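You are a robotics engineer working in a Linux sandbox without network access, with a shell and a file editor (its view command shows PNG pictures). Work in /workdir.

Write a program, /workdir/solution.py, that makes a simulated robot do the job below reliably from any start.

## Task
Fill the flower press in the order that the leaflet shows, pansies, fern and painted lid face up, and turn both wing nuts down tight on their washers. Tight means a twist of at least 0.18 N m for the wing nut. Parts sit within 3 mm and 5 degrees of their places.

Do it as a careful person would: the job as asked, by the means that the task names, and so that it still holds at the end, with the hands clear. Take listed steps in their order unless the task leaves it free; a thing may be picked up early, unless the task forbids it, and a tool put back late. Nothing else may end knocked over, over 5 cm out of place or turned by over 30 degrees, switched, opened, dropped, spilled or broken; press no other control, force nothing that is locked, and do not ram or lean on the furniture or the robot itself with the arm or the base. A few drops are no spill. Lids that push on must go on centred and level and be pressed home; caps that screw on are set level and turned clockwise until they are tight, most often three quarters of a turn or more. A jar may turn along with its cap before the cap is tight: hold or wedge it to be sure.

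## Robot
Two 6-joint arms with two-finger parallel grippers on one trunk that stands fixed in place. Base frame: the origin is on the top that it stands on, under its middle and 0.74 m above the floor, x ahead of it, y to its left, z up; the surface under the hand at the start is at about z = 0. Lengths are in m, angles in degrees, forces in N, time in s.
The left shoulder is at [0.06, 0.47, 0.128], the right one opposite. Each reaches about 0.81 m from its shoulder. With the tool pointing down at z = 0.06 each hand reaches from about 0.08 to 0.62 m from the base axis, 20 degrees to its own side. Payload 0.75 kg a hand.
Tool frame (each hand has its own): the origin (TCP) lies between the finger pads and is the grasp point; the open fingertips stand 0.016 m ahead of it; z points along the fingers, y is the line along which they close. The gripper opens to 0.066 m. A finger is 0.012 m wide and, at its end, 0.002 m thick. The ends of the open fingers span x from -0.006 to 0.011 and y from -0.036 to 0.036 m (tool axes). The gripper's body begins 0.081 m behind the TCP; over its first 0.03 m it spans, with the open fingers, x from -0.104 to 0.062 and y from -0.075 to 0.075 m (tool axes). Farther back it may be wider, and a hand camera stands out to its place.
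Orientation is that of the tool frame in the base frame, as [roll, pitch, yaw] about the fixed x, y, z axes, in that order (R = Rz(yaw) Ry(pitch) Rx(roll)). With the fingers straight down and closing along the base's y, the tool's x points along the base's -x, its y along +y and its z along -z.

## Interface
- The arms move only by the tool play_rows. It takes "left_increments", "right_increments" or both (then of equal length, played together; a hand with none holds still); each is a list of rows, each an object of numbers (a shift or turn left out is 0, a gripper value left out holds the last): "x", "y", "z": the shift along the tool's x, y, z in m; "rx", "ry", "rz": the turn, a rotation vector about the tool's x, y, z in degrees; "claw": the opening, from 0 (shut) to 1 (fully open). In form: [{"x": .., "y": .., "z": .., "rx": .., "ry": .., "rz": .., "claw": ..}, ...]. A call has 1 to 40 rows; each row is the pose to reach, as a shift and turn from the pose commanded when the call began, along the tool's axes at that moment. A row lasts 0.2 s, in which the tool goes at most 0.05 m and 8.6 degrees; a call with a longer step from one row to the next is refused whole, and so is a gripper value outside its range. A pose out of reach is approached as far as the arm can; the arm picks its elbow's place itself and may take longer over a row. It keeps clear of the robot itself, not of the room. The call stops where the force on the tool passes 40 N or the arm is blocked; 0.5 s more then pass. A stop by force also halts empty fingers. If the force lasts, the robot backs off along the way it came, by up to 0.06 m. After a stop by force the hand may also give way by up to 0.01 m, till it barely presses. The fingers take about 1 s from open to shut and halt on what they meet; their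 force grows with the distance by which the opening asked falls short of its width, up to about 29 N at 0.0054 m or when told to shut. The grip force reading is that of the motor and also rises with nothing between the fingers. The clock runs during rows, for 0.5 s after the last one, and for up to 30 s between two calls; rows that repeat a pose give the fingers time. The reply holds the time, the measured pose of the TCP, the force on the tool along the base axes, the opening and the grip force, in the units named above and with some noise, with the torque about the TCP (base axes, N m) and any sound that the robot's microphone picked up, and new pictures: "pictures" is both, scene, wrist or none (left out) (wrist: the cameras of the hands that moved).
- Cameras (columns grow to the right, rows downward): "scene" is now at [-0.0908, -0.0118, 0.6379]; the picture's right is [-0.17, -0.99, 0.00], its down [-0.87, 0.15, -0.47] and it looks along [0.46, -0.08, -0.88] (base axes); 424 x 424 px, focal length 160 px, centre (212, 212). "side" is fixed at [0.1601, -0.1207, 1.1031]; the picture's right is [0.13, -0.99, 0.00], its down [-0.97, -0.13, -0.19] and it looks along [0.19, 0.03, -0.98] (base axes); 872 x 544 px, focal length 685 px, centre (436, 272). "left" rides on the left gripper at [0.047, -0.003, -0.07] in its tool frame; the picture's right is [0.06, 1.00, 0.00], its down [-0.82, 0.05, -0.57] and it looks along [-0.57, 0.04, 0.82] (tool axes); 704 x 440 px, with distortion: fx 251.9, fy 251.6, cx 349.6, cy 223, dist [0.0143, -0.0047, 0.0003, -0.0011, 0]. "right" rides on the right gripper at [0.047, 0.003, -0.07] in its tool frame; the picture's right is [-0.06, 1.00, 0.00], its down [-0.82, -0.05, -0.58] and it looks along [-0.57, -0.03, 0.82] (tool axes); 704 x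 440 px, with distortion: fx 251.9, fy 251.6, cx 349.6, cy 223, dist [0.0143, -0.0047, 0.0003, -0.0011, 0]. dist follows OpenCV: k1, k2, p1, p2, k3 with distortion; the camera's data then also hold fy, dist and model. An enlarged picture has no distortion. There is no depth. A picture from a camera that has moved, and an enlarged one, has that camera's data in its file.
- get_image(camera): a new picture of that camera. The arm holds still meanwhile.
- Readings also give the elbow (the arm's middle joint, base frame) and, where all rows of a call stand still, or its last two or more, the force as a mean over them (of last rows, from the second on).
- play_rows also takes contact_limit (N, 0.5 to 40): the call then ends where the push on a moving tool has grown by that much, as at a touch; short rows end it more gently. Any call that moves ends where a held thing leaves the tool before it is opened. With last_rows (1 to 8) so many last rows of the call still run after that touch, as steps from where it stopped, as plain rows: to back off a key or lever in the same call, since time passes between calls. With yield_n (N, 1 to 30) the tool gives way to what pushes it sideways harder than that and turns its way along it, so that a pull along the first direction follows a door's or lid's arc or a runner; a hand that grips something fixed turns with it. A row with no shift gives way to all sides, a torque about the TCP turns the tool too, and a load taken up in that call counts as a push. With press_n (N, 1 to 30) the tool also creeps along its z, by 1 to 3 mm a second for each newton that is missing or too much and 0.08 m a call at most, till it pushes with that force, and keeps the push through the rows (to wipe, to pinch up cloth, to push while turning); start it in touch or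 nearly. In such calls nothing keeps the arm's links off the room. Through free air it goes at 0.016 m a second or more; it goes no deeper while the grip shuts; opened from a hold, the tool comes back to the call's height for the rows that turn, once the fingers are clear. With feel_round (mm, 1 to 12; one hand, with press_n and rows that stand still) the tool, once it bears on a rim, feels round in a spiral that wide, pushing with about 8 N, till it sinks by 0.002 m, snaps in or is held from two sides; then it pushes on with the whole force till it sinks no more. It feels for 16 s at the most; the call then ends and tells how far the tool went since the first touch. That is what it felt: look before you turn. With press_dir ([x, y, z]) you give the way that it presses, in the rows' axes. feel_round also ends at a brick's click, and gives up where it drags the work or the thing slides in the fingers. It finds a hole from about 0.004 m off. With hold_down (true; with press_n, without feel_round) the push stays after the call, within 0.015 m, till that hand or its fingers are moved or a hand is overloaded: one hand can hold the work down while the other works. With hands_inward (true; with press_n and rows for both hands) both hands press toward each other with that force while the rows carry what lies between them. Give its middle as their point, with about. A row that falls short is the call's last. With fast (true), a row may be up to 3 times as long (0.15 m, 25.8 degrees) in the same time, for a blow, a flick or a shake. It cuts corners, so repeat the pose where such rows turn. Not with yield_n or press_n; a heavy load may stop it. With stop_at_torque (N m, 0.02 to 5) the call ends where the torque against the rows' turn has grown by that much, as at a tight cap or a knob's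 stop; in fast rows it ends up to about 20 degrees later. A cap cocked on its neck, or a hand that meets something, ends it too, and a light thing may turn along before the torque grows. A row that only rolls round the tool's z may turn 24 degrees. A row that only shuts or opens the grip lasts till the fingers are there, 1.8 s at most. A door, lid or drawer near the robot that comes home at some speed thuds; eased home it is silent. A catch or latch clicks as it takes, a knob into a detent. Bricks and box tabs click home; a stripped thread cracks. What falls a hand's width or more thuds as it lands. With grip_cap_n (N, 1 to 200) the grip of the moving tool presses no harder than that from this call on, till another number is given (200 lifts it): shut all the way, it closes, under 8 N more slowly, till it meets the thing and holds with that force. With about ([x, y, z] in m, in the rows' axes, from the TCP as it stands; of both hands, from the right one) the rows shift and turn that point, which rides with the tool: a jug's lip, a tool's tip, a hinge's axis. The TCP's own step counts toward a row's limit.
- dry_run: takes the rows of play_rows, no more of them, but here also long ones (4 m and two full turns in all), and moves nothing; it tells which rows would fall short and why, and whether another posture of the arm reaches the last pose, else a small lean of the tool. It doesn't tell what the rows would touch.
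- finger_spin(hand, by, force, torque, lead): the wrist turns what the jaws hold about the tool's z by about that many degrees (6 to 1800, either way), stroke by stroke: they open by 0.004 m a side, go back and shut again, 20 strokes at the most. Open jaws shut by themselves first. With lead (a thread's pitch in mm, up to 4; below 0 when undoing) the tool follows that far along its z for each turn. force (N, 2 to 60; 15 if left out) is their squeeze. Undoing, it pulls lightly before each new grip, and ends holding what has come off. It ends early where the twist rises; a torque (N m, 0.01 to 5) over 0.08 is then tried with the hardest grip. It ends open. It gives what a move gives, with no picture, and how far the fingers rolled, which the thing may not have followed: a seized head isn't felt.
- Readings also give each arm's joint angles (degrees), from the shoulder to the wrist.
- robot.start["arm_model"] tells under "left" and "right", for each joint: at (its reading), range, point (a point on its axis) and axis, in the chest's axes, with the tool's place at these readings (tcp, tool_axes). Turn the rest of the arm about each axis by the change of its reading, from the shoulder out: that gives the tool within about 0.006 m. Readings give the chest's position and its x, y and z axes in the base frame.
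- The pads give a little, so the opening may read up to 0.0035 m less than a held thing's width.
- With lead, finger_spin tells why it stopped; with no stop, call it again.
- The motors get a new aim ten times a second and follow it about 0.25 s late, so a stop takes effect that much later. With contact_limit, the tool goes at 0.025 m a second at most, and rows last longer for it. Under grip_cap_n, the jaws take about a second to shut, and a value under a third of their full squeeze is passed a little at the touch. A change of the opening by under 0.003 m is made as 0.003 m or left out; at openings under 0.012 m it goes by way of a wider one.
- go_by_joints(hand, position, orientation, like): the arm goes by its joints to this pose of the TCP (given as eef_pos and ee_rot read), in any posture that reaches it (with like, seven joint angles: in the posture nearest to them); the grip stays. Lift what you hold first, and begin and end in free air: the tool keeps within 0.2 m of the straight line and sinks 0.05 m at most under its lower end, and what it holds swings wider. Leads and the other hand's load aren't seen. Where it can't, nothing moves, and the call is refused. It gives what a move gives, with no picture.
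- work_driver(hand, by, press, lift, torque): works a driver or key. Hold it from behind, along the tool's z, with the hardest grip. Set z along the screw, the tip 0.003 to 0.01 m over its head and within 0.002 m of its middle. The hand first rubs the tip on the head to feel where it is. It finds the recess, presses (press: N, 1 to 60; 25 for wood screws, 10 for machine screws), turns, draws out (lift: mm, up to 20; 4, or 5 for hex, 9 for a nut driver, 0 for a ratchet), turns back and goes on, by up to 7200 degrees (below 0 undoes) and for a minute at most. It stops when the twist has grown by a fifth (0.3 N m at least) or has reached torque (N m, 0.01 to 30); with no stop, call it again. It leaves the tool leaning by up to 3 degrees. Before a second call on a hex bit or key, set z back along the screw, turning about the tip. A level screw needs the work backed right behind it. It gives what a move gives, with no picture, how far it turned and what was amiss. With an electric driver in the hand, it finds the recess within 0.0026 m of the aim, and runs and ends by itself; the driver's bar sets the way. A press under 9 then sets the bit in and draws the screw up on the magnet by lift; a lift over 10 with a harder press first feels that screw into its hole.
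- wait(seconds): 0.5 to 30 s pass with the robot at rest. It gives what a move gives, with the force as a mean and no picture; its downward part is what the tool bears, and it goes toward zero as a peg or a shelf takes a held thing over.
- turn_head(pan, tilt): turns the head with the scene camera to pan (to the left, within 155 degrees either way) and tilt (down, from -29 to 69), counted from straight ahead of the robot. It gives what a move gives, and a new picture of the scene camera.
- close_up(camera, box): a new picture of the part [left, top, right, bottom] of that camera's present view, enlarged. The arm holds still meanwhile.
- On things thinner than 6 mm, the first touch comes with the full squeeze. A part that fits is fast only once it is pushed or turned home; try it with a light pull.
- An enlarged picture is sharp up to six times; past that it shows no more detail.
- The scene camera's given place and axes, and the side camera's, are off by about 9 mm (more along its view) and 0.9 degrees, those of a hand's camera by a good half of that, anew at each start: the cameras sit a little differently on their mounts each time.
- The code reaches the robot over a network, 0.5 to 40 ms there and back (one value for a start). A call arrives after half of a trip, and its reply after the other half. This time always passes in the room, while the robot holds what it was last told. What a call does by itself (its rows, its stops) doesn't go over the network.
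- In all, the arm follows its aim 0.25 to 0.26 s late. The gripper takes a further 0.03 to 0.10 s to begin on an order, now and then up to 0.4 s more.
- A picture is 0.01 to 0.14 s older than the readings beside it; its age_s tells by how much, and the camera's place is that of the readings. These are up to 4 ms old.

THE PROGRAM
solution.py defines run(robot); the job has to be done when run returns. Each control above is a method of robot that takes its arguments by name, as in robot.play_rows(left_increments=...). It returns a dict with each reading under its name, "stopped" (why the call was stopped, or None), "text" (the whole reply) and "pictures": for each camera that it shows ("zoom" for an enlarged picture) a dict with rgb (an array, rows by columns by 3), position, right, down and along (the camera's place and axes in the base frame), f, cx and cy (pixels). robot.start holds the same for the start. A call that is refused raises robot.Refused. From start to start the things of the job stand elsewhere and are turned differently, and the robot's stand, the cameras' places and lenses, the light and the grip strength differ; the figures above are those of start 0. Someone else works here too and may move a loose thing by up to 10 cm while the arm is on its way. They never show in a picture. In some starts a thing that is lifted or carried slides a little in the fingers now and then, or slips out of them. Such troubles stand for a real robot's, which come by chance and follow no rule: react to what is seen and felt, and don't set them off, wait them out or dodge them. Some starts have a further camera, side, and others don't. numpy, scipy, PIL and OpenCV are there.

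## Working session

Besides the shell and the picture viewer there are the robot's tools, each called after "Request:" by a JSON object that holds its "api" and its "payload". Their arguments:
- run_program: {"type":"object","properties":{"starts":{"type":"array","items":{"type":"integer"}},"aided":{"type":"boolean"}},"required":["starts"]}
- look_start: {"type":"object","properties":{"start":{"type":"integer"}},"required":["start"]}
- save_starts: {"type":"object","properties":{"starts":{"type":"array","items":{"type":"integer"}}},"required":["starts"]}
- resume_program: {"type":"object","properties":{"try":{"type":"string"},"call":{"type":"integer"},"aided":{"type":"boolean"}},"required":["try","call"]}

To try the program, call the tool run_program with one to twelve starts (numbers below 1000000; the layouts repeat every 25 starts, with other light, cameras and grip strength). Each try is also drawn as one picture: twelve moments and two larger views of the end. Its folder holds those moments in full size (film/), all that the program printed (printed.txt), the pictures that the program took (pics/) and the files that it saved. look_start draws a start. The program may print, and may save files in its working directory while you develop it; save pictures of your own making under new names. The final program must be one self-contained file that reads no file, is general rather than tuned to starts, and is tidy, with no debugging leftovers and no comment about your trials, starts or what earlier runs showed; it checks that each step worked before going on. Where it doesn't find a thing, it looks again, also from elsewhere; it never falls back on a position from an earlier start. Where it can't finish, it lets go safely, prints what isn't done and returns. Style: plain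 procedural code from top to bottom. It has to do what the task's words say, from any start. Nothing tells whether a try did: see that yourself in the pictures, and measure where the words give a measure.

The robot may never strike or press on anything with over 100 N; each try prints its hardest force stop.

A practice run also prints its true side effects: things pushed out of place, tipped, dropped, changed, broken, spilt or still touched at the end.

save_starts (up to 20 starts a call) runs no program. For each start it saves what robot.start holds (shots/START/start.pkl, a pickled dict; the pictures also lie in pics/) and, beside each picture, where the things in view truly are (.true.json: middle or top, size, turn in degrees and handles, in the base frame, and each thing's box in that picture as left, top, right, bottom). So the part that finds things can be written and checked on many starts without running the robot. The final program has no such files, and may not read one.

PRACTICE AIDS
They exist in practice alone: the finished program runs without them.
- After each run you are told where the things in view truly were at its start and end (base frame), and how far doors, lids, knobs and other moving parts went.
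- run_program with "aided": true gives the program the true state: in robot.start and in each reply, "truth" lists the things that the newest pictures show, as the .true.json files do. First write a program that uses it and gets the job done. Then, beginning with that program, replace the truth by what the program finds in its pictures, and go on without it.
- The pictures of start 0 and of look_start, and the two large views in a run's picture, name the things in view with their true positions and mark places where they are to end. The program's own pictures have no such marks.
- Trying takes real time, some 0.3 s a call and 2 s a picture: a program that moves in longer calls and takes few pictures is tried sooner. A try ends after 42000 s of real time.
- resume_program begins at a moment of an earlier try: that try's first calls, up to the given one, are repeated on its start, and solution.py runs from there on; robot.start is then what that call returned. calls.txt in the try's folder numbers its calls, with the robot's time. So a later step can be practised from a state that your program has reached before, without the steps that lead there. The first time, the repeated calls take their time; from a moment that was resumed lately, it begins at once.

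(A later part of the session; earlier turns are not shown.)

```bash
cd /workdir; cat src/p2_vision.py
```

```text
# ---------------------------------------------------------------- the parts

def block(x, y, z):
    return np.array([[a, b, c] for a in x for b in y for c in z], float)


def disc(radius, z, x=0.0, count=24):
    angles = np.arange(count) * 2 * np.pi / count
    return np.array([[x + radius * np.cos(a), radius * np.sin(a), c] for a in angles for c in z])


def plate(thickness, *colours):
    rims = [disc(0.004, [thickness], x) for x in (-STUD, STUD)]
    return dict(solids=[block(np.linspace(-0.095, 0.095, 11), (-0.027, 0.027), (0, thickness))], rims=rims, width=0.054,
                height=thickness, colours=colours, cell=0.002, rests=[(0, rot_z(a * RAD)) for a in range(0, 180, 4)])


# Each part has its origin in the middle of its underside. A rest is a height and turn at which it is looked for.
RISER = 0.021
STUD, STUD_TOP = 0.08, 0.074
HUB = 0.0069
WING = np.array([[6.8, 3.2], [14, 6.2], [17.6, 15.1], [14.8, 19.8], [10.3, 18.8], [5.3, 10.2]]) / 1000
NUT_RESTS = ([(0, rot_z(a * RAD)) for a in range(0, 180, 15)]
             + [(z, rot_z(a * RAD) @ rot_y(pitch * RAD) @ rot_z(roll * RAD)) for a in range(0, 360, 15)
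                for z, pitch, roll in ((HUB, 90, -16), (HUB, 90, 0), (HUB, 90, 16), (0.0102, 115, 0))])
PARTS = {
    "base": dict(plate(0.0165, "wood"), rims=[]),
    "card": plate(0.004, "wood"),
    "felt": plate(0.004, "red"),
    "pansies": plate(0.004, "pale", "purple"),
    "fern": plate(0.004, "pale", "leaf"),
    "lid": plate(0.012, "teal", "petal"),
    "washer": dict(solids=[disc(0.012, [0.003])], rims=[disc(0.0038, [0.003])], width=0.024, height=0.003, colours=("steel",),
                   cell=0.001, rests=[(0, np.eye(3))]),
    "nut": dict(solids=[disc(HUB, (0, 0.0096))] + [np.array([[x, s * r, z] for r, z in WING for x in (-0.0015, 0.0015)]) for s in (-1, 1)],
                rims=[], width=2 * WING[2, 0], height=WING[:, 1].max(), colours=("brass",), cell=0.001, rests=NUT_RESTS),
    "studs": dict(solids=[np.r_[disc(0.0029, np.linspace(0.054, STUD_TOP - 0.0015, 3), x), disc(0.0019, [STUD_TOP], x)] for x in (-STUD, STUD)],
                  rims=[disc(0.0022, [STUD_TOP], x) for x in (-STUD, STUD)], colours=("steel",), open_below=0.056),
}
PRINTS = dict(pansies="purple", fern="leaf", lid="petal")

# The layers in the leaflet's order, and the press as one body at each stage of its filling.
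LEAFLET = ["card", "pansies", "felt", "card", "fern", "felt", "card", "lid"]
STAGES = ["base"] + [f"press filled to layer {n + 1}" for n in range(len(LEAFLET))]
for below, stage, layer in zip(STAGES, STAGES[1:], LEAFLET):
    PARTS[stage] = dict(plate(PARTS[below]["height"] + PARTS[layer]["height"], *{*PARTS[below]["colours"], *PARTS[layer]["colours"]}), rims=[])
FILLED = STAGES[-1]


def is_plate(kind):
    return kind not in ("washer", "nut")


def placed_solids(kind, p, R):
    return [p + solid @ R.T for solid in PARTS[kind]["solids"]]


def finger_solids(gap):
    return [np.r_[block((-0.002, 0.0082), side * (gap / 2 + np.array([0, 0.002])), [TIP]),
                  block((-0.026, 0.032), side * (gap / 2 + np.array([0, 0.009])), [-0.045]),
                  block((-0.02, 0.02), [side * (gap / 2 + 0.024)], (-0.045, -0.065))] for side in (-1, 1)]


# ---------------------------------------------------------------- finding and measuring parts

def ramp(value, low, high):
    return np.clip((value - low) / (high - low), 0, 1)


def study(view, camera):
    """Add to a view how well each pixel fits each colour, judged against the board as this camera shows it."""
    mat = shrink(mat_pixels(view["rgb"]), 2)
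    blue, green, light = tones(view["rgb"], 0.7)
    if mat.mean() > 0.08 or "mat" not in camera:
        camera["mat"] = [np.median(t[mat]) for t in (blue, green, light)]
    blue, green, light = (t - m for t, m in zip((blue, green, light), camera["mat"]))
    warm, cool, lit = ramp(blue, -0.5, -0.68), ramp(blue, -0.3, -0.1), ramp(light, -1.2, -0.8)
    grey = ramp(blue, -0.12, -0.26) * ramp(blue, -0.72, -0.58) * ramp(abs(green), 0.16, 0.09)
    view["colours"] = dict(
        mat=ramp(np.hypot(blue, 2 * green), 0.34, 0.18), wood=warm * ramp(abs(green - 0.05), 0.18, 0.11) * lit,
        brass=ramp(blue, -0.35, -0.55) * ramp(green + 0.1 * blue, -0.02, 0.02) * ramp(green, 0.36, 0.28), red=warm * ramp(green, -0.1, -0.2),
        teal=cool * ramp(green, 0.12, 0.24), purple=cool * ramp(green, -0.08, -0.18), leaf=ramp(blue, -0.28, -0.42) * ramp(green, 0.16, 0.26),
        pale=ramp(blue, -0.12, -0.24) * ramp(blue, -0.78, -0.66) * ramp(light, 0.28, 0.44),
        petal=ramp(green, 0.14, 0.06) * ramp(light, 0.2, 0.4), steel=grey * ramp(light, -0.8, -0.5))
    view["light"], view["blue"] = light, blue
    beyond = abs(on_level(view, np.indices(mat.shape)[::-1].transpose(1, 2, 0), MAT)[..., :2]) > BOARD - 0.003
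    view["table"] = beyond.any(-1) & (view["colours"]["wood"] > 0.3)
    view["smooth"] = cv2.GaussianBlur(view["rgb"].astype(np.float32), (0, 0), 0.6)
    view["seen"] = shrink(np.ones(mat.shape, bool), 3)
    return view


def hull(view, solid):
    """The corners of a convex solid that make its outline in a view, in order, and their pixels."""
    solid = solid[(solid - view["p"]) @ view["R"][:, 2] > 0.008]
    pixels = project(view, solid)
    order = cv2.convexHull(pixels.astype(np.float32), returnPoints=False)[:, 0] if len(solid) > 2 else []
    return solid[order], pixels[order]


def silhouette(view, solids):
    mask = np.zeros(view["rgb"].shape[:2], np.uint8)
    for solid in solids:
        pixels = hull(view, solid)[1]
        if len(pixels):
            cv2.fillConvexPoly(mask, np.round(pixels * 8).astype(np.int32), 1, shift=3)
    return mask > 0


def without(view, solids):
    return dict(view, seen=view["seen"] & ~grow(silhouette(view, solids), 3))


def sample(image, pixels):
    pixels = pixels.astype(np.float32)
    return cv2.remap(image.astype(np.float32, copy=False), pixels[..., 0], pixels[..., 1], cv2.INTER_LINEAR)


def likeness(view, kind):
    return np.max([view["colours"][colour] for colour in PARTS[kind]["colours"]], axis=0)


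def level_grid(centre, half, cell, z):
    x, y = (c + cell * np.arange(-round(h / cell), round(h / cell) + 1) for c, h in zip(centre, half))
    return np.stack(np.broadcast_arrays(x[None], y[:, None], z), -1)


def search(view, kind, centre, half, least):
    """Rough poses, with their scores, at which a part lying at centre's height and within half of it matches the view."""
    part = PARTS[kind]
    cell, level = part["cell"], centre[2] + (0.008 if kind == "nut" else part["height"])
    pad = int(max(norm(solid).max() for solid in part["solids"]) * 1.15 / cell) + 5
    grid = level_grid(centre[:2], np.array([half, half]) + pad * cell, cell, level)
    pixels = project(view, grid)
    seen = sample(view["seen"] & ~(view["table"] & ("wood" in part["colours"])), pixels)
    match = seen * (2 * sample(likeness(view, kind), pixels) - 1)
    if (match > 0).sum() < 60:
        return []
    ray = np.r_[centre[:2], level] - view["p"]
    found = []
    for lift, R in part["rests"]:
        z, inside = centre[2] + lift, np.zeros((2 * pad + 1,) * 2, np.uint8)
        for k, solid in enumerate(part["solids"] + part["rims"]):
            solid = solid @ R.T + z * UP
            flat = (solid[:, :2] - np.outer(solid[:, 2] - level, ray[:2] / ray[2])) / cell + pad
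            cv2.fillConvexPoly(inside, cv2.convexHull(np.round(flat * 8).astype(np.int32)), int(k < len(part["solids"])), shift=3)
        ring = grow(inside, 3) & (inside == 0)
        pattern = (inside / inside.sum() - ring / ring.sum()).astype(np.float32)
        score = cv2.matchTemplate(match, pattern, cv2.TM_CCORR) / np.maximum(cv2.matchTemplate(seen, abs(pattern), cv2.TM_CCORR), 1.3)
        peaks = (score > least) & (score == cv2.dilate(score, np.ones((9, 9), np.uint8)))
        found += [(score[i, j], np.r_[grid[i + pad, j + pad, :2], z], R) for i, j in np.argwhere(peaks)]
    return sorted(found, key=lambda f: -f[0])


def outline(view, kind, p, R):
    """Points along the part's visible outline, and the way out of the part in the picture."""
    part = PARTS[kind]
    loops = [hull(view, solid) for solid in placed_solids(kind, p, R)]
    count = len(loops)
    loops += [hull(view, p + rim @ R.T) for rim in part["rims"]]
    points, ways = [np.zeros((0, 3))], [np.zeros((0, 2))]
    for k, (corners, pixels) in enumerate(loops):
        if len(corners) < 3:
            continue
        sides = np.roll(pixels, -1, 0) - pixels
        ends = np.r_[0, np.cumsum(np.minimum(norm(sides), 900))]
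        marks = np.arange(0.5, ends[-1], 4 if count == 1 and k == 0 and ends[-1] > 400 else 1.2)
        i = np.searchsorted(ends, marks) - 1
        some = corners[i] + (np.roll(corners, -1, 0) - corners)[i] * ((marks - ends[i]) / np.diff(ends)[i])[:, None]
        way = sides[i][:, ::-1] * [1, -1] / norm(sides[i])[:, None] * (1 if k < count else -1)
        keep = (some - p) @ R[:, 2] > part.get("open_below", -1)
        for _, other in loops[:k] + loops[k + 1:count] if k < count else ():
            if len(other) > 2:
                outward = (np.roll(other, -1, 0) - other)[:, ::-1] * [1, -1]
                keep &= (((project(view, some) + 1.5 * way)[:, None] - other) * outward).sum(-1).max(1) > 0
        points.append(some[keep])
        ways.append(way[keep])
    points, ways = np.concatenate(points), np.concatenate(ways)
    shown = sample(view["seen"], project(view, points)[None])[0] > 0.9 if len(points) else []
    return points[shown], ways[shown]


def edges(view, like, pixels, ways, span):
    """How far along each way the part's edge lies, and how clear that edge is."""
    steps = np.arange(-span - 3, span + 3.1, 0.5)
    lines = pixels[:, None] + steps[:, None] * ways[:, None]
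    colour, like, seen = sample(view["smooth"], lines), sample(like, lines), sample(view["seen"], lines)
    slope = norm(np.gradient(colour, 0.5, axis=1)) / (colour.mean(-1).mean(1, keepdims=True) + 20)
    slope = ndimage.gaussian_filter1d(slope, 1, axis=1)
    like = ndimage.uniform_filter1d(like, 4, axis=1)
    before, after, middle = like[:, 2:-10], like[:, 10:-2], slope[:, 6:-6]
    crest = (middle >= slope[:, 5:-7]) & (middle > slope[:, 7:-5]) & (seen[:, 6:-6] > 0.9)
    clear = crest * np.sqrt(middle) * ramp(middle, 0.015, 0.04) * (0.1 + before) * (0.3 + np.maximum(before - after, 0))
    rows, best = np.arange(len(lines)), (clear * np.exp(-0.7 * (steps[6:-6] / span) ** 2)).argmax(1)
    a, b, c = (slope[rows, best + 6 + k] for k in (-1, 0, 1))
    offset = steps[best + 6] + 0.5 * np.clip((c - a) / (2 * np.maximum(2 * b - a - c, 1e-9)), -0.5, 0.5)
    return offset, np.minimum(clear[rows, best] / 0.2, 1)


def freedom(x=0.0, z=0.0, tilt=0.0, yaw=0.0):
    """The ways in which a pose may be off, as columns: shift, and turn about the part's origin."""
    return np.diag([x, x, z, tilt * RAD, tilt * RAD, yaw * RAD])


def fit_outline(view, kind, p, R, free, slack):
    """Fit a pose that is within about slack of the part to its edges. Gives the pose and the share of edge found."""
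    like, amounts, start = likeness(view, kind), np.zeros(free.shape[1]), (p, R)
    widest = float(np.clip(slack * view["focal"][0] / norm(p - view["p"]), 3, 24))
    share = 0.0
    for span in np.round(np.r_[np.geomspace(widest, 3, 5), 2.5, 2.5] * 2) / 2:
        points, ways = outline(view, kind, p, R)
        if len(points) < 20:
            return p, R, 0.0
        own, pixels = (points - p) @ R, project(view, points)
        offset, clear = edges(view, like, pixels, ways, span)
        for scale in span * np.array([0.8, 0.5, 0.3]):
            d = (p + own @ R.T - view["p"]) @ view["R"]
            pull = np.c_[ways, -(ways * d[:, :2]).sum(1) / d[:, 2]] @ view["R"].T * view["focal"][0] / d[:, 2:]
            J = np.c_[pull, np.cross(own @ R.T, pull)] @ free
            miss = offset - ((project(view, p + own @ R.T) - pixels) * ways).sum(1)
            weight = clear / (1 + (miss / scale) ** 2) ** 2 / (6 * scale ** 2)
            amounts += np.linalg.solve(J.T * weight @ J + np.eye(len(amounts)), J.T @ (miss * weight) - amounts)
            change = free @ amounts
            p, R = start[0] + change[:3], turn(change[3:]) @ start[1]
        share = np.mean((abs(miss) < 1.3) * ramp(clear, 0.1, 0.4))
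    return p, R, share


def overlap(view, kind, p, R):
    """How well the part's colour fills its outline and ends there: 1 at best."""
    inside = silhouette(view, placed_solids(kind, p, R))
    ring = grow(inside, int(np.clip(0.003 * view["focal"][0] / norm(p - view["p"]), 2, 8))) & ~inside & view["seen"]
    ring &= ~(view["table"] & ("wood" in PARTS[kind]["colours"]))
    inside &= view["seen"]
    if min(inside.sum(), ring.sum()) < 30:
        return 0.0
    like = likeness(view, kind)
    return like[inside].mean() - like[ring].mean()


def mean_in(view, image, solids):
    inside = silhouette(view, solids) & view["seen"]
    return image[inside].mean() if inside.sum() > 3 else np.nan


def shows_hole(view, kind, p, R, x):
    """Whether the part's colour gives way at one of its holes; None where that is out of sight."""
    z = [PARTS[kind]["height"]]
    hole, face = (project(view, p + disc(radius, z, x) @ R.T)[None] for radius in (0.0015, 0.008))
    if sample(view["seen"], hole).min() < 0.9:
        return None
    change = [np.median(sample(image, face)) - np.percentile(sample(image, hole), 25) for image in (view["light"], likeness(view, kind))]
    return bool(max(change) > 0.25)


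def is_flower(view, p):
    """Whether what looks like a washer is a flower of the lid's painting, with a yellow eye."""
    eye, petals, paint = (project(view, p + disc(radius, [0.003]))[None] for radius in (0.0015, 0.008, 0.016))
    yellow = np.percentile(sample(view["blue"], eye), 25) < np.median(sample(view["blue"], petals)) - 0.05
    return yellow and sample(view["colours"]["teal"], paint).mean() > 0.15


def shows_studs(view, kind, p, R):
    heights = (PARTS[kind]["height"] + 0.002, max(MAT + STUD_TOP - p[2] - 0.006, 0.018))
    shafts = [mean_in(view, view["colours"]["steel"], [p + disc(0.002, heights, x) @ R.T]) for x in (-STUD, STUD)]
    return any(share > 0.4 for share in shafts) and not any(share < 0.2 for share in shafts)


def is_genuine(view, kind, p, R):
    """Tell a part from other things of its colour and size: by its face, its studs or its holes."""
    part = PARTS[kind]
    if not is_plate(kind):
        return kind == "nut" or (not is_flower(view, p) and shows_hole(view, kind, p, R, 0) is not False)
    middle = [p + block((-0.05, 0.05), (-0.015, 0.015), [part["height"]]) @ R.T]
    if kind in PRINTS and not mean_in(view, view["colours"][PRINTS[kind]], middle) > 0.12:
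        return False
    if kind in ("card", "felt") and mean_in(view, view["colours"]["pale"], middle) > 0.3:
        return False
    if kind in STAGES:
        return kind == FILLED or shows_studs(view, kind, p, R)
    return any(shows_hole(view, kind, p, R, x) for x in (-STUD, STUD))


def around(p, by):
    return [p + by * np.array(way) for way in ([0, 0, 0], [1, 0, 0], [-1, 0, 0], [0, 1, 0], [0, -1, 0])]


def measure(view, kind, centre, half):
    """The parts of a kind that a view shows within half of centre, each with its fitted pose and a score."""
    found, tried = [], []
    for _, p, R in search(view, kind, centre, half, 0.3):
        middle = p + R[:, 2] * PARTS[kind]["height"] / 2
        if sum(norm(middle - other) < PARTS[kind]["width"] / 2 for other in tried) >= (4 if kind == "nut" else 1):
            continue
        tried.append(middle)
        free = freedom(0.006, 0.006, 3, 6)
        if kind in STAGES:
            _, p, R = (search(view, kind, p, 0.02, 0.3) + [(0, p, R)])[0]
        if kind == "nut":
            free = np.c_[freedom(0.003, 0.0003, 1.5, 10), np.r_[0, 0, 0, 15 * RAD * R[:, 2]]]
        guesses = [p, p - 0.008 * R[:, 0], p + 0.008 * R[:, 0]] if is_plate(kind) else around(p, 0.0015)
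        p, R, share = max((fit_outline(view, kind, guess, R, free, 3 * PARTS[kind]["cell"]) for guess in guesses), key=lambda fit: fit[2])
        score = (overlap(view, kind, p, R) + share) / 2
        if score > 0.4 and is_genuine(view, kind, p, R):
            found.append(dict(kind=kind, p=p, R=R, score=score))
    return distinct(found)


def middle_of(thing):
    return thing["p"] + thing["R"][:, 2] * PARTS[thing["kind"]]["height"] / 2


def spine(thing):
    """Points along the middle of a part; all of it lies within about half its width of them."""
    reach = 0.07 * is_plate(thing["kind"])
    return middle_of(thing) + np.outer(np.linspace(-reach, reach, 15), thing["R"][:, 0])


def apart(a, b):
    return norm(spine(a)[:, None, :2] - spine(b)[:, :2]).min()


def distinct(things):
    kept = []
    for thing in sorted(things, key=lambda t: -t["score"]):
        if all(apart(thing, other) > PARTS[thing["kind"]]["width"] / 2 for other in kept):
            kept.append(thing)
    return kept


def scan(views, kind, level):
    """All parts of a kind that lie at about that height on the board or by its near edge, in pictures of its two halves."""
    tiles = [(0, 0.22, 0.25)] if is_plate(kind) else [(x, y, 0.08) for x in (-0.3, -0.15, 0, 0.15) for y in (0.075, 0.225, 0.375)]
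    found = [thing for view, side in zip(views, (1, -1)) for x, y, half in tiles
             for thing in measure(view, kind, np.array([x, side * y, level]), half)]
    stands_out = "wood" not in PARTS[kind]["colours"]
    return distinct([thing for thing in found if (abs(middle_of(thing)[:2]) < BOARD).all()
                     or stands_out and thing["score"] > 0.7 and (abs(middle_of(thing)[:2] + [0.065, 0]) < BOARD + [0.065, 0.03]).all()])
```

```bash
cd /workdir; head -330 src/p1_core.py
```

```text
"""Fill the flower press in the leaflet's order and turn both wing nuts tight.

Everything is measured in the frame of the project board (x away from the robot, y to the left, z up).
The grid printed on the board tells where a hand camera truly is, and that keeps each arm calibrated.
"""
import cv2
import numpy as np
from scipy import ndimage
from scipy.optimize import least_squares
from scipy.spatial.transform import Rotation

RAD = np.pi / 180
UP = np.array([0.0, 0.0, 1.0])

# The board: height of its top, half size, and the spacing and origin of its grid.
MAT = 0.013
BOARD = np.array([0.19, 0.44])
GRID = 0.0254
GRID_ORIGIN = np.array([-0.160, 0.420])

# The hand: full opening, and the corners of the open fingertips in the tool frame.
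OPENING = 0.066
TIP = 0.016
TIP_CORNERS = np.array([[0.0082, -0.033, TIP], [-0.0018, -0.033, TIP], [0.0082, 0.033, TIP], [-0.0018, 0.033, TIP]])

# How far each joint rests behind its command after moving down or up its range; learnt further at work.
FRICTION_LAG = np.array([[-0.12, -2.2, -0.7, -0.1, -0.17, -0.12], [0.12, -0.15, 0.0, 0.1, 0.17, 0.12]]) * RAD
LAG_RANGE = np.array([0.3, 1.0, 0.7, 0.35, 0.45, 0.4]) * RAD
SHOULDER, ELBOW = np.eye(6)[1:3]

# Spread of an arm's unknown errors: joint zeros, wrist sag, place of its foot, place and turn of its camera.
ERROR_SPREAD = np.r_[0.03, 0.01, 0.01, 0.04, 0.04, 0.04, 0.01, 0.01, 0.02, 0.02, 0.002, [0.006] * 3, [0.008] * 3]


class Setback(Exception):
    """A step did not work out; the message says what was seen or felt."""


# ---------------------------------------------------------------- geometry

def rot_y(a):
    return np.array([[np.cos(a), 0, np.sin(a)], [0, 1, 0], [-np.sin(a), 0, np.cos(a)]])


def rot_z(a):
    return np.array([[np.cos(a), -np.sin(a), 0], [np.sin(a), np.cos(a), 0], [0, 0, 1]])


def turn(vector):
    return cv2.Rodrigues(np.array(vector, float))[0]


def turn_vector(R):
    return Rotation.from_matrix(R).as_rotvec()


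def wrap(value, period=2 * np.pi):
    return (value + period / 2) % period - period / 2


def norm(v):
    return np.linalg.norm(v, axis=-1)


def heading(v):
    return np.arctan2(v[1], v[0])


def tilt_of(R):
    return np.arccos(np.clip(R[2, 2], -1, 1))


def tool_down(yaw, lean=0.0):
    """Tool axes with the camera looking toward yaw and the fingers leaning that way by lean."""
    return rot_z(yaw) @ rot_y(np.pi - lean)


def jacobian(function, x, step=1e-5):
    y = function(x)
    return y, np.column_stack([(function(x + step * e) - y) / step for e in np.eye(len(x))])


# ---------------------------------------------------------------- arm model

def make_arm(start, name):
    model = start["arm_model"][name]
    used = [0, 1, 3, 4, 5, 6]
    shoulder, elbow, wrist = (np.array(model["point"][j]) for j in (1, 3, 5))
    upper = elbow - shoulder
    side = np.sign(shoulder[1])
    outward = rot_z(-side * model["at"][0] * RAD)[:, 0]
    arm = dict(name=name, side=side, shoulder=shoulder + start["chest position"],
               lengths=(norm(upper), norm(wrist - elbow), norm(model["tcp"] - wrist)),
               crook=np.arctan2(upper @ outward, upper[2]) - model["at"][1] * RAD,
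               limits=np.array(model["range"])[used] * RAD, lag=FRICTION_LAG.copy(),
               errors=np.zeros(len(ERROR_SPREAD)), spread=np.diag(ERROR_SPREAD ** 2), held=None, calibrated=False)
    p, R = read_pose(start, name)
    view = make_view(start["pictures"][name])
    arm["mount"] = (R.T @ (view["p"] - p), R.T @ view["R"])
    arm["q"] = inverse(arm, p, R)
    arm["aim"] = arm["q"].copy()
    return arm


def read_pose(reply, name):
    R = Rotation.from_euler("xyz", reply[name + "_ee_rot"], degrees=True).as_matrix()
    return np.array(reply[name + "_eef_pos"], float), R


def forward(arm, q):
    """The pose that the robot reads for joint angles q, in its own frame."""
    upper, fore, hand = arm["lengths"]
    forearm = rot_z(q[0]) @ rot_y(q[1] + q[2])
    R = forearm @ rot_z(q[3]) @ rot_y(q[4]) @ rot_z(q[5])
    elbow = arm["shoulder"] + upper * (rot_z(q[0]) @ rot_y(q[1] + arm["crook"]))[:, 2]
    return elbow + fore * forearm[:, 2] + hand * R[:, 2], R


def inverse(arm, p, R):
    upper, fore, hand = arm["lengths"]
    d = p - hand * R[:, 2] - arm["shoulder"]
    bend = np.arccos(np.clip((d @ d - upper ** 2 - fore ** 2) / (2 * upper * fore), -1, 1))
    lift = np.arctan2(norm(d[:2]), d[2]) - np.arctan2(fore * np.sin(bend), upper + fore * np.cos(bend))
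    W = (rot_z(heading(d)) @ rot_y(lift + bend)).T @ R
    return np.array([heading(d), lift - arm["crook"], bend + arm["crook"],
                     heading(W[:, 2]), tilt_of(W), np.arctan2(W[2, 1], -W[2, 0])])


def joint_errors(q, errors):
    forearm = rot_y(q[1] + q[2]) @ rot_z(q[3])
    moment = np.cross((forearm @ rot_y(q[4]))[:, 2], -UP)
    return errors[:6] + [0, 0, 0, errors[6] * moment @ forearm[:, 2], errors[7] * moment @ forearm[:, 1], 0]


def hand_pose(w, arm, q=None, errors=None):
    """Where the tool truly is, on the board."""
    q = arm["q"] if q is None else q
    errors = arm["errors"] if errors is None else errors
    p, R = forward(arm, q + joint_errors(q, errors))
    origin, axes = w["board"]
    return axes.T @ (p + errors[8:11] - origin), axes.T @ R


def camera_mount(arm, errors):
    return arm["mount"][0] + errors[11:14], turn(errors[14:17]) @ arm["mount"][1]


def camera_pose(w, arm, q, errors):
    p, R = hand_pose(w, arm, q, errors)
    place, axes = camera_mount(arm, errors)
    return p + R @ place, R @ axes


def joints_for(w, arm, p, R):
    """The joint readings at which the tool truly has this pose on the board."""
    origin, axes = w["board"]
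    q = inverse(arm, origin + axes @ p - arm["errors"][8:11], axes @ R)
    return q - joint_errors(q, arm["errors"])


def ease(w, arm, p, R):
    """The angle that is left to the nearest joint limit, stretched elbow or straight wrist."""
    q = joints_for(w, arm, p, R)
    room = np.minimum(q - arm["limits"][:, 0], arm["limits"][:, 1] - q).min() - 4 * RAD
    return min(room, q[2] - arm["crook"] - 16 * RAD, q[4] - 15 * RAD)


def learn(arm, misfit, noise):
    """One Kalman step on the arm's errors, for a misfit that should be zero."""
    y, J = jacobian(misfit, arm["errors"])
    gain = arm["spread"] @ J.T @ np.linalg.inv(J @ arm["spread"] @ J.T + noise)
    arm["errors"] = arm["errors"] - gain @ y
    arm["spread"] = arm["spread"] - gain @ J @ arm["spread"]


# ---------------------------------------------------------------- moving

def take_readings(w, reply):
    for arm in w["arms"]:
        arm["q"] = inverse(arm, *read_pose(reply, arm["name"]))
        arm["joints"] = reply[arm["name"] + "_joint angles"]
        arm["gap"] = reply[arm["name"] + "_finger_gap"]
        arm["torque"] = np.array(reply[arm["name"] + "_ft_torque"])
    return reply


def play(w, arm, poses, claws=None, **options):
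    """Send the tool through poses given in the robot's frame."""
    p0, R0 = forward(arm, arm["aim"])
    rows = []
    for i, (p, R) in enumerate(poses):
        values = np.r_[R0.T @ (p - p0), turn_vector(R0.T @ R) / RAD]
        rows.append(dict(zip(("x", "y", "z", "rx", "ry", "rz"), np.round(values, 6).tolist())))
        if claws is not None:
            rows[-1]["claw"] = float(np.clip(claws[i] / OPENING, 0, 1))
    reply = take_readings(w, w["robot"].play_rows(**{arm["name"] + "_increments": rows}, **options))
    arm["aim"] = arm["q"].copy() if reply["stopped"] else inverse(arm, *poses[-1])
    return reply


def line(arm, start, end, speed):
    """Poses along the straight line between two sets of joint angles, easing in and out."""
    (p0, R0), (p1, _) = forward(arm, start), forward(arm, end)
    parts = [R0] + [forward(arm, start + (end - start) * s)[1] for s in (0.25, 0.5, 0.75, 1)]
    angle = 4 * max(norm(turn_vector(a.T @ b)) for a, b in zip(parts, parts[1:]))
    count = int(np.ceil(1.4 * max(norm(p1 - p0) / (0.2 * speed), angle / (8 * RAD), 0.1)))
    t = np.arange(1, count + 1) / count
    return [(p0 + (p1 - p0) * s, forward(arm, start + (end - start) * s)[1]) for s in t - 0.4 * np.sin(2 * np.pi * t) / (2 * np.pi)]


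def drive(w, arm, poses):
    """Play any number of poses, and watch for stops and for the loss of what is held."""
    while poses:
        turned = np.cumsum([0] + [norm(turn_vector(a[1].T @ b[1])) for a, b in zip(poses, poses[1:40])])
        count = np.searchsorted(turned, 150 * RAD)
        reply, poses = play(w, arm, poses[:count]), poses[count:]
        if reply["stopped"]:
            raise Setback(f"the {arm['name']} arm was stopped: {reply['stopped']}")
        if arm["held"] and arm["gap"] < arm["held"]["gap"] - 0.004:
            raise Setback(f"the {arm['held']['kind']} is no longer between the fingers")


def eased(arm, q, aim):
    """The command aim, but with shoulder and elbow amid their friction at the angles q, where they do not creep."""
    return np.where(SHOULDER + ELBOW, q + arm["lag"].mean(0), aim)


def step_joints(w, arm, goal, speed=0.15, rest=4, free=True):
    """Take up each joint's friction lag, then go straight to goal. In free air, ease off there and learn the lag."""
    need = goal - arm["q"]
    moving = abs(need) > 0.06 * RAD
    way = ((need > 0).astype(int), np.arange(6))
    idle = eased(arm, arm["q"], arm["aim"])
    taut, aim = (np.where(moving, q + arm["lag"][way], idle) for q in (arm["q"], goal))
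    poses = line(arm, arm["aim"], taut, 0.23) + line(arm, taut, aim, speed) + [forward(arm, aim)] * rest
    drive(w, arm, poses + [forward(arm, eased(arm, goal, aim))] * (free and rest > 0))
    if free and rest > 0:
        seen = np.clip(aim - arm["q"], FRICTION_LAG[way] - LAG_RANGE, FRICTION_LAG[way] + LAG_RANGE)
        arm["lag"][way] += moving * 0.4 * (seen - arm["lag"][way])


def reach(w, arm, p, R):
    if ease(w, arm, p, R) < -8 * RAD:
        raise Setback(f"the {arm['name']} arm does not reach {np.round(p, 3)}")
    return joints_for(w, arm, p, R)


def move(w, arm, p, R, speed=0.15, free=True):
    step_joints(w, arm, reach(w, arm, p, R), speed, free=free)


def dipped(w, arm, q, height):
    """The joint angles q, with the shoulder alone turned until the grasp point is at that height."""
    for _ in range(3):
        q = q + SHOULDER * (hand_pose(w, arm, q)[0][2] - height) / norm((forward(arm, q)[0] - arm["shoulder"])[:2])
    return q


def settle(w, arm, p, R, above, within, lever=0.03, slant=1.5 * RAD, tries=14):
    """Come to rest above a pose, so that a dip of the shoulder takes points within lever of the fingertips that close to theirs.

    Small misses are corrected by the wrist alone, which may slant the tool so much. Gives whether it got close enough.
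    """
    def misses(q):
        now, axes = hand_pose(w, arm, dipped(w, arm, q, p[2]))
        return np.r_[(now + TIP * axes[:, 2] - p - TIP * R[:, 2])[:2], turn_vector(axes @ R.T)]

    hover = dipped(w, arm, reach(w, arm, p, R), p[2] + above)
    for count in range(tries + 1):
        miss, J = jacobian(misses, arm["q"])
        level = -0.002 < hand_pose(w, arm)[0][2] - p[2] - above < 0.003
        if level and norm(miss[2:4]) < slant and np.hypot(norm(miss[:2]), lever * miss[4]) < within * (1 + count / 14):
            #D if within < 0.001: say('settled', count, miss[:2] * 1000, miss[2:] / RAD)
            return True
        goal = arm["q"] - np.r_[0, 0, 0, np.linalg.lstsq(J[[0, 1, 4], 3:], miss[[0, 1, 4]], rcond=None)[0]]
        if norm(miss[:2]) > 0.01 or norm(misses(goal)[2:4]) > 0.7 * slant:
            goal = hover
        if count < tries:
            step_joints(w, arm, goal if level else dipped(w, arm, goal, p[2] + above), 0.1)
    #D say('unsettled', miss[:2] * 1000, miss[2:] / RAD)
    return False


def dip(w, arm, height):
    """Go down a short way by the shoulder alone; the other joints rest, and so the line-up is kept."""
    step_joints(w, arm, dipped(w, arm, arm["q"], height), 0.04, free=False)
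    if 0.0012 < hand_pose(w, arm)[0][2] - height < 0.0045:
        drive(w, arm, [forward(arm, arm["aim"] + dipped(w, arm, arm["q"], height) - arm["q"])] * 4)


def roll(w, arm, by, step=22.5 * RAD, **options):
    """Turn the tool about its own axis, clockwise from above if by is positive. Gives why it was stopped, if it was."""
    angles = np.linspace(0, by / RAD, int(np.ceil(abs(by) / step)) + 1)[1:]
    rows = [dict(rz=float(angle)) for angle in np.r_[angles, angles[-1]]]
    reply = take_readings(w, w["robot"].play_rows(**{arm["name"] + "_increments": rows}, **options))
    arm["aim"] = arm["q"].copy() if reply["stopped"] else arm["aim"] + by * np.eye(6)[5]
    return reply["stopped"]


def set_fingers(w, arm, gap, force=200):
    here = forward(arm, eased(arm, arm["q"], arm["aim"]))
    play(w, arm, [here] * 3, [gap] * 3, grip_cap_n=force)


def fix_command(w, arm):
    """Rows count from the commanded pose, which is not read out: in free air, set it to a known one."""
    p, R = forward(arm, arm["aim"])
    angles = Rotation.from_matrix(R).as_euler("xyz", degrees=True)
    try:
        take_readings(w, w["robot"].go_by_joints(hand=arm["name"], position=p.tolist(), orientation=angles.tolist(), like=arm["joints"]))
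    except w["robot"].Refused:
        pass


def park(w, arm):
    """Raise the arm out of the head camera's view, above its own end of the board."""
    p, _ = forward(arm, arm["aim"])
    spot = arm["shoulder"] + [0.18, 0, 0.2]
    if norm(p - spot) > 0.03:
        if p[2] < 0.14:
            rise(w, arm, 0.15)
        drive(w, arm, line(arm, arm["aim"], inverse(arm, spot, tool_down(0)), 0.22))
        fix_command(w, arm)


def rise(w, arm, height):
    """Go up to a height, drawing in toward the shoulder where the arm is too short."""
    p, R = hand_pose(w, arm)
    if p[2] < height - 0.004:
        goal = np.r_[p[:2], height]
```

```bash
cd /workdir; tail -n +331 src/p1_core.py
```

```text
        inward = w["board"][1].T @ -rot_z(arm["q"][0])[:, 0]
        while joints_for(w, arm, goal, R)[2] < arm["crook"] + 14 * RAD:
            goal = goal + 0.002 * inward
        step_joints(w, arm, joints_for(w, arm, goal, R), 0.1, rest=0)


# ---------------------------------------------------------------- cameras

def make_view(picture):
    focal = np.array([picture["f"], picture.get("fy", picture["f"])], float)
    centre = np.array([picture["cx"], picture["cy"]], float)
    rgb = np.ascontiguousarray(picture["rgb"], np.uint8)
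    if "dist" in picture:
        K = np.array([[focal[0], 0, centre[0]], [0, focal[1], centre[1]], [0, 0, 1]])
        maps = cv2.initUndistortRectifyMap(K, np.array(picture["dist"], float), None, K, rgb.shape[1::-1], cv2.CV_32FC1)
        rgb = cv2.remap(rgb, *maps, cv2.INTER_CUBIC, borderMode=cv2.BORDER_REPLICATE)
    axes = Rotation.from_matrix(np.column_stack([picture["right"], picture["down"], picture["along"]])).as_matrix()
    return dict(rgb=rgb, focal=focal, centre=centre, p=np.array(picture["position"], float), R=axes)


def project(view, points):
    d = (points - view["p"]) @ view["R"]
    return d[..., :2] / np.maximum(d[..., 2:], 1e-3) * view["focal"] + view["centre"]


def sight_lines(view, pixels):
    d = (pixels - view["centre"]) / view["focal"]
    return np.concatenate([d, np.ones_like(d[..., :1])], -1) @ view["R"].T


def on_level(view, pixels, z):
    d = sight_lines(view, pixels)
    return view["p"] + d * (z - view["p"][2]) / d[..., 2:]


def tones(rgb, blur=1.0):
    """Blueness, greenness and lightness of each pixel, as logarithms."""
    log = np.log(cv2.GaussianBlur(rgb.astype(np.float32), (0, 0), blur) + 4)
    return log[..., 2] - log[..., 0], log[..., 1] - (log[..., 0] + log[..., 2]) / 2, log.mean(-1)


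def mat_pixels(rgb):
    blue, green, light = tones(rgb)
    rough = (blue > 0.15) & (blue < 0.9) & (abs(green) < 0.12) & (light > 4.0)
    if rough.sum() < 500:
        return rough & False
    rough &= blue > 0.7 * np.percentile(blue[rough], 90)
    b, g, l = (np.median(t[rough]) for t in (blue, green, light))
    return (abs(blue - b) < 0.4 * b + 0.02) & (abs(green - g) < 0.05) & (light > l - 0.55) & (light < l + 0.45)


def shrink(mask, by):
    return cv2.erode(mask.astype(np.uint8), np.ones((2 * by + 1,) * 2, np.uint8), borderValue=0) > 0


def grow(mask, by):
    return cv2.dilate(mask.astype(np.uint8), cv2.getStructuringElement(cv2.MORPH_ELLIPSE, (2 * by + 1,) * 2)) > 0


def biggest_outline(mask):
    outlines = cv2.findContours(mask.astype(np.uint8), cv2.RETR_EXTERNAL, cv2.CHAIN_APPROX_NONE)[0]
    if not outlines:
        raise Setback("the picture does not show what was looked for")
    return max(outlines, key=cv2.contourArea)[:, 0]


def grid_points(view):
    """Points on the board's thin light lines, with the direction across each line."""
    mat = shrink(mat_pixels(view["rgb"]), 4)
    if mat.sum() < 500:
        return np.zeros((0, 2)), np.zeros((0, 2))
    gy, gx = np.gradient(cv2.GaussianBlur(view["rgb"].astype(np.float32).mean(-1), (0, 0), 1.3))
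    (gxy, gxx), gyy = np.gradient(gx), np.gradient(gy, axis=0)
    weight = (np.maximum(np.hypot((gxx - gyy) / 2, gxy) - (gxx + gyy) / 2, 0) * mat) ** 2
    angle = np.arctan2(cv2.GaussianBlur(-2 * gxy * weight, (0, 0), 3), cv2.GaussianBlur((gyy - gxx) * weight, (0, 0), 3)) / 2
    nx, ny = np.cos(angle), np.sin(angle)
    crest = -(gxx * nx * nx + 2 * gxy * nx * ny + gyy * ny * ny)
    offset = (gx * nx + gy * ny) / np.maximum(crest, 1e-6)
    found = mat & (abs(offset) < 0.6) & (crest > max(3 * np.median(abs(gxx + gyy)[mat]), 0.15))
    across = np.stack([nx[found], ny[found]], -1)
    pixels = np.argwhere(found)[:, ::-1] + across * offset[found][:, None]
    d = sight_lines(view, pixels)
    steep = d[:, 2] < -0.4 * norm(d)
    return pixels[steep], across[steep]


def grid_coordinates(view, pixels, across):
    """For each line point: the board axis that it marks, its place on it, metres a pixel, and if it lines up."""
    d, R = sight_lines(view, pixels), view["R"]
    slope = (MAT - view["p"][2]) * (R[:2, :2] - d[:, :2, None] / d[:, 2, None, None] * R[2, :2])
    slope = slope / d[:, 2, None, None] / view["focal"][0]
    match = abs(np.einsum("nij,nj->ni", slope, across)) / norm(slope)
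    pick = (np.arange(len(d)), match.argmax(1))
    return pick[1], on_level(view, pixels, MAT)[pick], norm(slope)[pick], match[pick] > 0.96


def level_by_lines(view, pixels, across, spread):
    """The camera's axes from the directions of the longer pieces of line."""
    axis, _, _, good = grid_coordinates(view, pixels, across)
    normals, along, weights = [], [], []
    for a in (0, 1):
        some = pixels[good & (axis == a)]
        columns, rows = np.round(some).astype(int).T
        drawn = np.zeros(view["rgb"].shape[:2], bool)
        drawn[rows, columns] = True
        piece = ndimage.label(grow(drawn, 2))[0][rows, columns]
        for k in np.flatnonzero(np.bincount(piece, minlength=1) >= 14):
            points = some[piece == k]
            _, size, ways = np.linalg.svd(points - points.mean(0), full_matrices=False)
            if size[1] < 0.5 * np.sqrt(len(points)):
                normal = np.cross(*sight_lines(view, points.mean(0) + np.outer([0, 1], ways[0])))
                normals.append(normal / norm(normal))
                along.append(np.eye(3)[1 - a])
                weights.append(1 / ((0.6 / size[0]) ** 2 + 0.004 ** 2))
    change = np.zeros(3)
    for scale in (0.1, 0.06, 0.04, 0.03, 0.02, 0.015, 0.01) if len(normals) > 3 else ():
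        turned = np.array(normals) @ turn(change).T
        miss, J = (turned * along).sum(1), np.cross(turned, along)
        weight = np.array(weights) / (1 + (miss / scale) ** 2) ** 2
        change -= np.linalg.solve(J.T * weight @ J + np.eye(3) / spread ** 2, J.T @ (miss * weight) + change / spread ** 2)
    return turn(change) @ view["R"]


def place_by_grid(view, rough):
    """The view with its camera's true pose and that pose's covariance, or None where too little grid shows."""
    pixels, across = grid_points(view)
    if len(pixels) < 200:
        return None
    fit = dict(view)
    if rough:
        fit["R"] = level_by_lines(view, pixels, across, 0.04)
        axis, place, size, good = grid_coordinates(fit, pixels, across)
        height = view["p"][2] - MAT
        heights = height + np.arange(-0.02, 0.02, 0.0005)
        beats = np.exp(2j * np.pi * np.outer(heights / height, place - view["p"][axis]) / GRID) * good / (1 + (size / 0.0008) ** 2)
        sums = np.array([beats[:, axis == a].sum(1) for a in (0, 1)])
        best = abs(sums).sum(0).argmax()
        shift = wrap(GRID_ORIGIN - np.angle(sums[:, best]) * GRID / (2 * np.pi) - view["p"][:2], GRID)
        fit["p"] = np.r_[view["p"][:2] + shift, MAT + heights[best]]
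    pull = np.diag([1 / 0.001 ** 2] * 3 + [1 / 0.005 ** 2] * 3) * (0.01 if rough else 2)
    for scale in (6, 4, 3, 2, 1.5, 1, 1, 1):
        axis, place, size, good = grid_coordinates(fit, pixels, across)
        d = sight_lines(fit, pixels)
        blur = np.hypot(size, 0.0004)
        miss = wrap(place - GRID_ORIGIN[axis], GRID) / blur
        slide = np.eye(3)[axis] - np.outer(d[np.arange(len(d)), axis] / d[:, 2], UP)
        J = np.c_[slide, np.cross(d, slide) * (MAT - fit["p"][2]) / d[:, 2:]] / blur[:, None]
        good &= size < GRID / 8
        weight = good / (1 + (miss / scale) ** 2) ** 2
        info = J.T * weight @ J + pull
        moved = np.r_[fit["p"] - view["p"], turn_vector(fit["R"] @ view["R"].T)]
        change = -np.linalg.solve(info, J.T @ (miss * weight) + pull @ moved)
        fit["p"], fit["R"] = fit["p"] + change[:3], turn(change[3:]) @ fit["R"]
    on_line = good & (abs(miss) < 1)
    if on_line.sum() < max(150, 0.85 * good.sum()):
        return None
    return dict(fit, spread=10 * np.linalg.inv(info))


def learn_from_view(w, arm, q, view):
    def misfit(errors):
        p, R = camera_pose(w, arm, q, errors)
        return np.r_[p - view["p"], turn_vector(R @ view["R"].T)]

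    arm["spread"][:6, :6] += np.diag([0.0003] * 3 + [0.001] * 3) ** 2
    learn(arm, misfit, view["spread"] + np.diag([0.0001] * 3 + [0.0007] * 3) ** 2)


def hand_picture(w, arm):
    view = make_view(w["robot"].get_image(camera=arm["name"])["pictures"][arm["name"]])
    view["p"], view["R"] = camera_pose(w, arm, arm["q"], arm["errors"])
    return view


def look(w, arm):
    """A picture from the hand, with the camera's pose on the board."""
    take_readings(w, w["robot"].wait(seconds=0.5))
    view = hand_picture(w, arm)
    placed = place_by_grid(view, False) or place_by_grid(view, True)
    if placed and norm(placed["p"] - view["p"]) < 0.008:
        learn_from_view(w, arm, arm["q"], placed)
        view["p"], view["R"] = camera_pose(w, arm, arm["q"], arm["errors"])
    return view


def calibrate_hand(w, arm):
    """Learn the arm's errors from its fingertips and from the grid, as seen in several postures."""
    side, shots = arm["side"], []
    arm.update(errors=np.zeros(len(ERROR_SPREAD)), spread=np.diag(ERROR_SPREAD ** 2))
    for x, y, z, yaw, lean in ((-0.17, 0.30, 0.19, 0, 0), (-0.09, 0.27, 0.15, 100, 0), (-0.10, 0.20, 0.15, 30, 25),
                               (-0.14, 0.24, 0.15, 170, 0), (-0.10, 0.20, 0.15, -20, 0)):
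        move(w, arm, np.array([x, side * y, z]), tool_down(-side * yaw * RAD, lean * RAD), speed=0.2)
        take_readings(w, w["robot"].wait(seconds=0.5))
        shots.append((arm["q"], hand_picture(w, arm)))

    # The fingers are what stays dark in all of the pictures.
    grey = np.sort([view["rgb"].max(-1) for _, view in shots], axis=0)[-2].astype(np.float32)
    grey = cv2.resize(cv2.GaussianBlur(grey, (0, 0), 0.5), None, fx=4, fy=4, interpolation=cv2.INTER_CUBIC)
    middle, low = 4 * (shots[0][1]["centre"] + [0, 60]).astype(int)
    dark = grey < (np.median(grey[:low // 2]) + np.percentile(grey[low:], 25)) / 2
    corners = []
    for inward, left in ((1, 0), (-1, middle)):
        outline = (biggest_outline(dark[:low, left:left + middle]) + [left, 0] + 0.5) / 4 - 0.5
        corners += [outline[(outline @ way).argmax()] for way in ([inward * 0.85, -0.55], [inward, 0.12])]

    def corner_misfit(errors):
        place, axes = camera_mount(arm, errors)
        return (project(dict(shots[0][1], p=place, R=axes), TIP_CORNERS) - corners).ravel()

    for blur in (6, 1):
        learn(arm, corner_misfit, blur ** 2 * np.diag([0.5, 1, 0.5, 2.5] * 2) ** 2)

    # The board's corner in the first picture tells which line of the grid is which.
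    used = 0
    for q, view in shots:
        view["p"], view["R"] = camera_pose(w, arm, q, arm["errors"])
        placed = place_by_grid(view, True)
        if placed and not used:
            rim = on_level(placed, biggest_outline(shrink(grow(shrink(mat_pixels(view["rgb"]), 2), 4), 1)), MAT)
            corner = np.array([np.percentile(rim[:, 0], 1), side * np.percentile(side * rim[:, 1], 99)])
            placed["p"][:2] += GRID * np.round((BOARD * [-1, side] - corner) / GRID)
        if placed:
            learn_from_view(w, arm, q, dict(placed, spread=placed["spread"] * 100))
            learn_from_view(w, arm, q, placed)
            used += 1
        elif not used:
            break
    if used < 3:
        raise Setback(f"the {arm['name']} hand's camera does not show the board's grid")
    arm["calibrated"] = True


def head_picture(w, corners):
    """An enlarged picture from the head that takes in these points of the board."""
    pixels = project(w["head"], corners)
    middle, half = (pixels.min(0) + pixels.max(0)) / 2, np.ptp(pixels, axis=0).max() / 2 + 2
    size = np.array(w["head"]["rgb"].shape[1::-1])
    half = min(half, size.min() / 2)
    middle = np.clip(middle, half, size - half)
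    reply = w["robot"].close_up(camera="scene", box=np.round(np.r_[middle - half, middle + half]).astype(int).tolist())
    return dict(make_view(reply["pictures"]["zoom"]), p=w["head"]["p"], R=w["head"]["R"])


def find_board(w):
    """Find the board by its outline, and from then on place the head camera relative to it."""
    pan, tilt = w["head poses"].pop(0)
    w["head poses"].append((pan, tilt))
    w["head"] = make_view(take_readings(w, w["robot"].turn_head(pan=pan, tilt=tilt))["pictures"]["scene"])
    rim = on_level(w["head"], biggest_outline(grow(shrink(mat_pixels(w["head"]["rgb"]), 1), 3)), MAT)
    middle = (rim.min(0) + rim.max(0)) / 2
    view = head_picture(w, middle + np.array([[x, y, 0] for x in (-0.24, 0.26) for y in (-0.52, 0.52)]))
    mat = mat_pixels(view["rgb"])
    near = abs(on_level(view, np.indices(mat.shape)[::-1].transpose(1, 2, 0), MAT) - middle)[..., :2] < BOARD + 0.07
    whole = np.zeros(mat.shape, np.uint8)
    cv2.fillPoly(whole, [biggest_outline(grow(shrink(mat & near.all(-1), 1), 8))], 1)
    cv2.fillPoly(whole, [cv2.convexHull(np.argwhere(grow(shrink(mat, 1), 2) & (whole > 0))[:, ::-1])], 2)
    outline = biggest_outline(whole == 2).astype(float)
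    (x, y), _, angle = cv2.minAreaRect(on_level(view, outline, MAT)[:, :2].astype(np.float32))
    origin, axes = np.array([x, y, 0]), rot_z(wrap(angle, 90) * RAD)

    def placed(change):
        return dict(view, p=axes.T @ (view["p"] - origin) + change[:3], R=turn(change[3:]) @ axes.T @ view["R"])

    def misfit(change):
        beyond = (abs(on_level(placed(change), outline, MAT)[:, :2]) - BOARD).max(1)
        return np.r_[beyond / 0.002, change / 0.02]

    fit = least_squares(misfit, np.zeros(6), loss="cauchy", x_scale=0.01)
    if np.mean(abs(fit.fun) < 2) < 0.7:
        raise Setback("the head camera does not show the project board")
    w["board"] = (origin, axes)
    w["head"].update(p=placed(fit.x)["p"], R=placed(fit.x)["R"])
```

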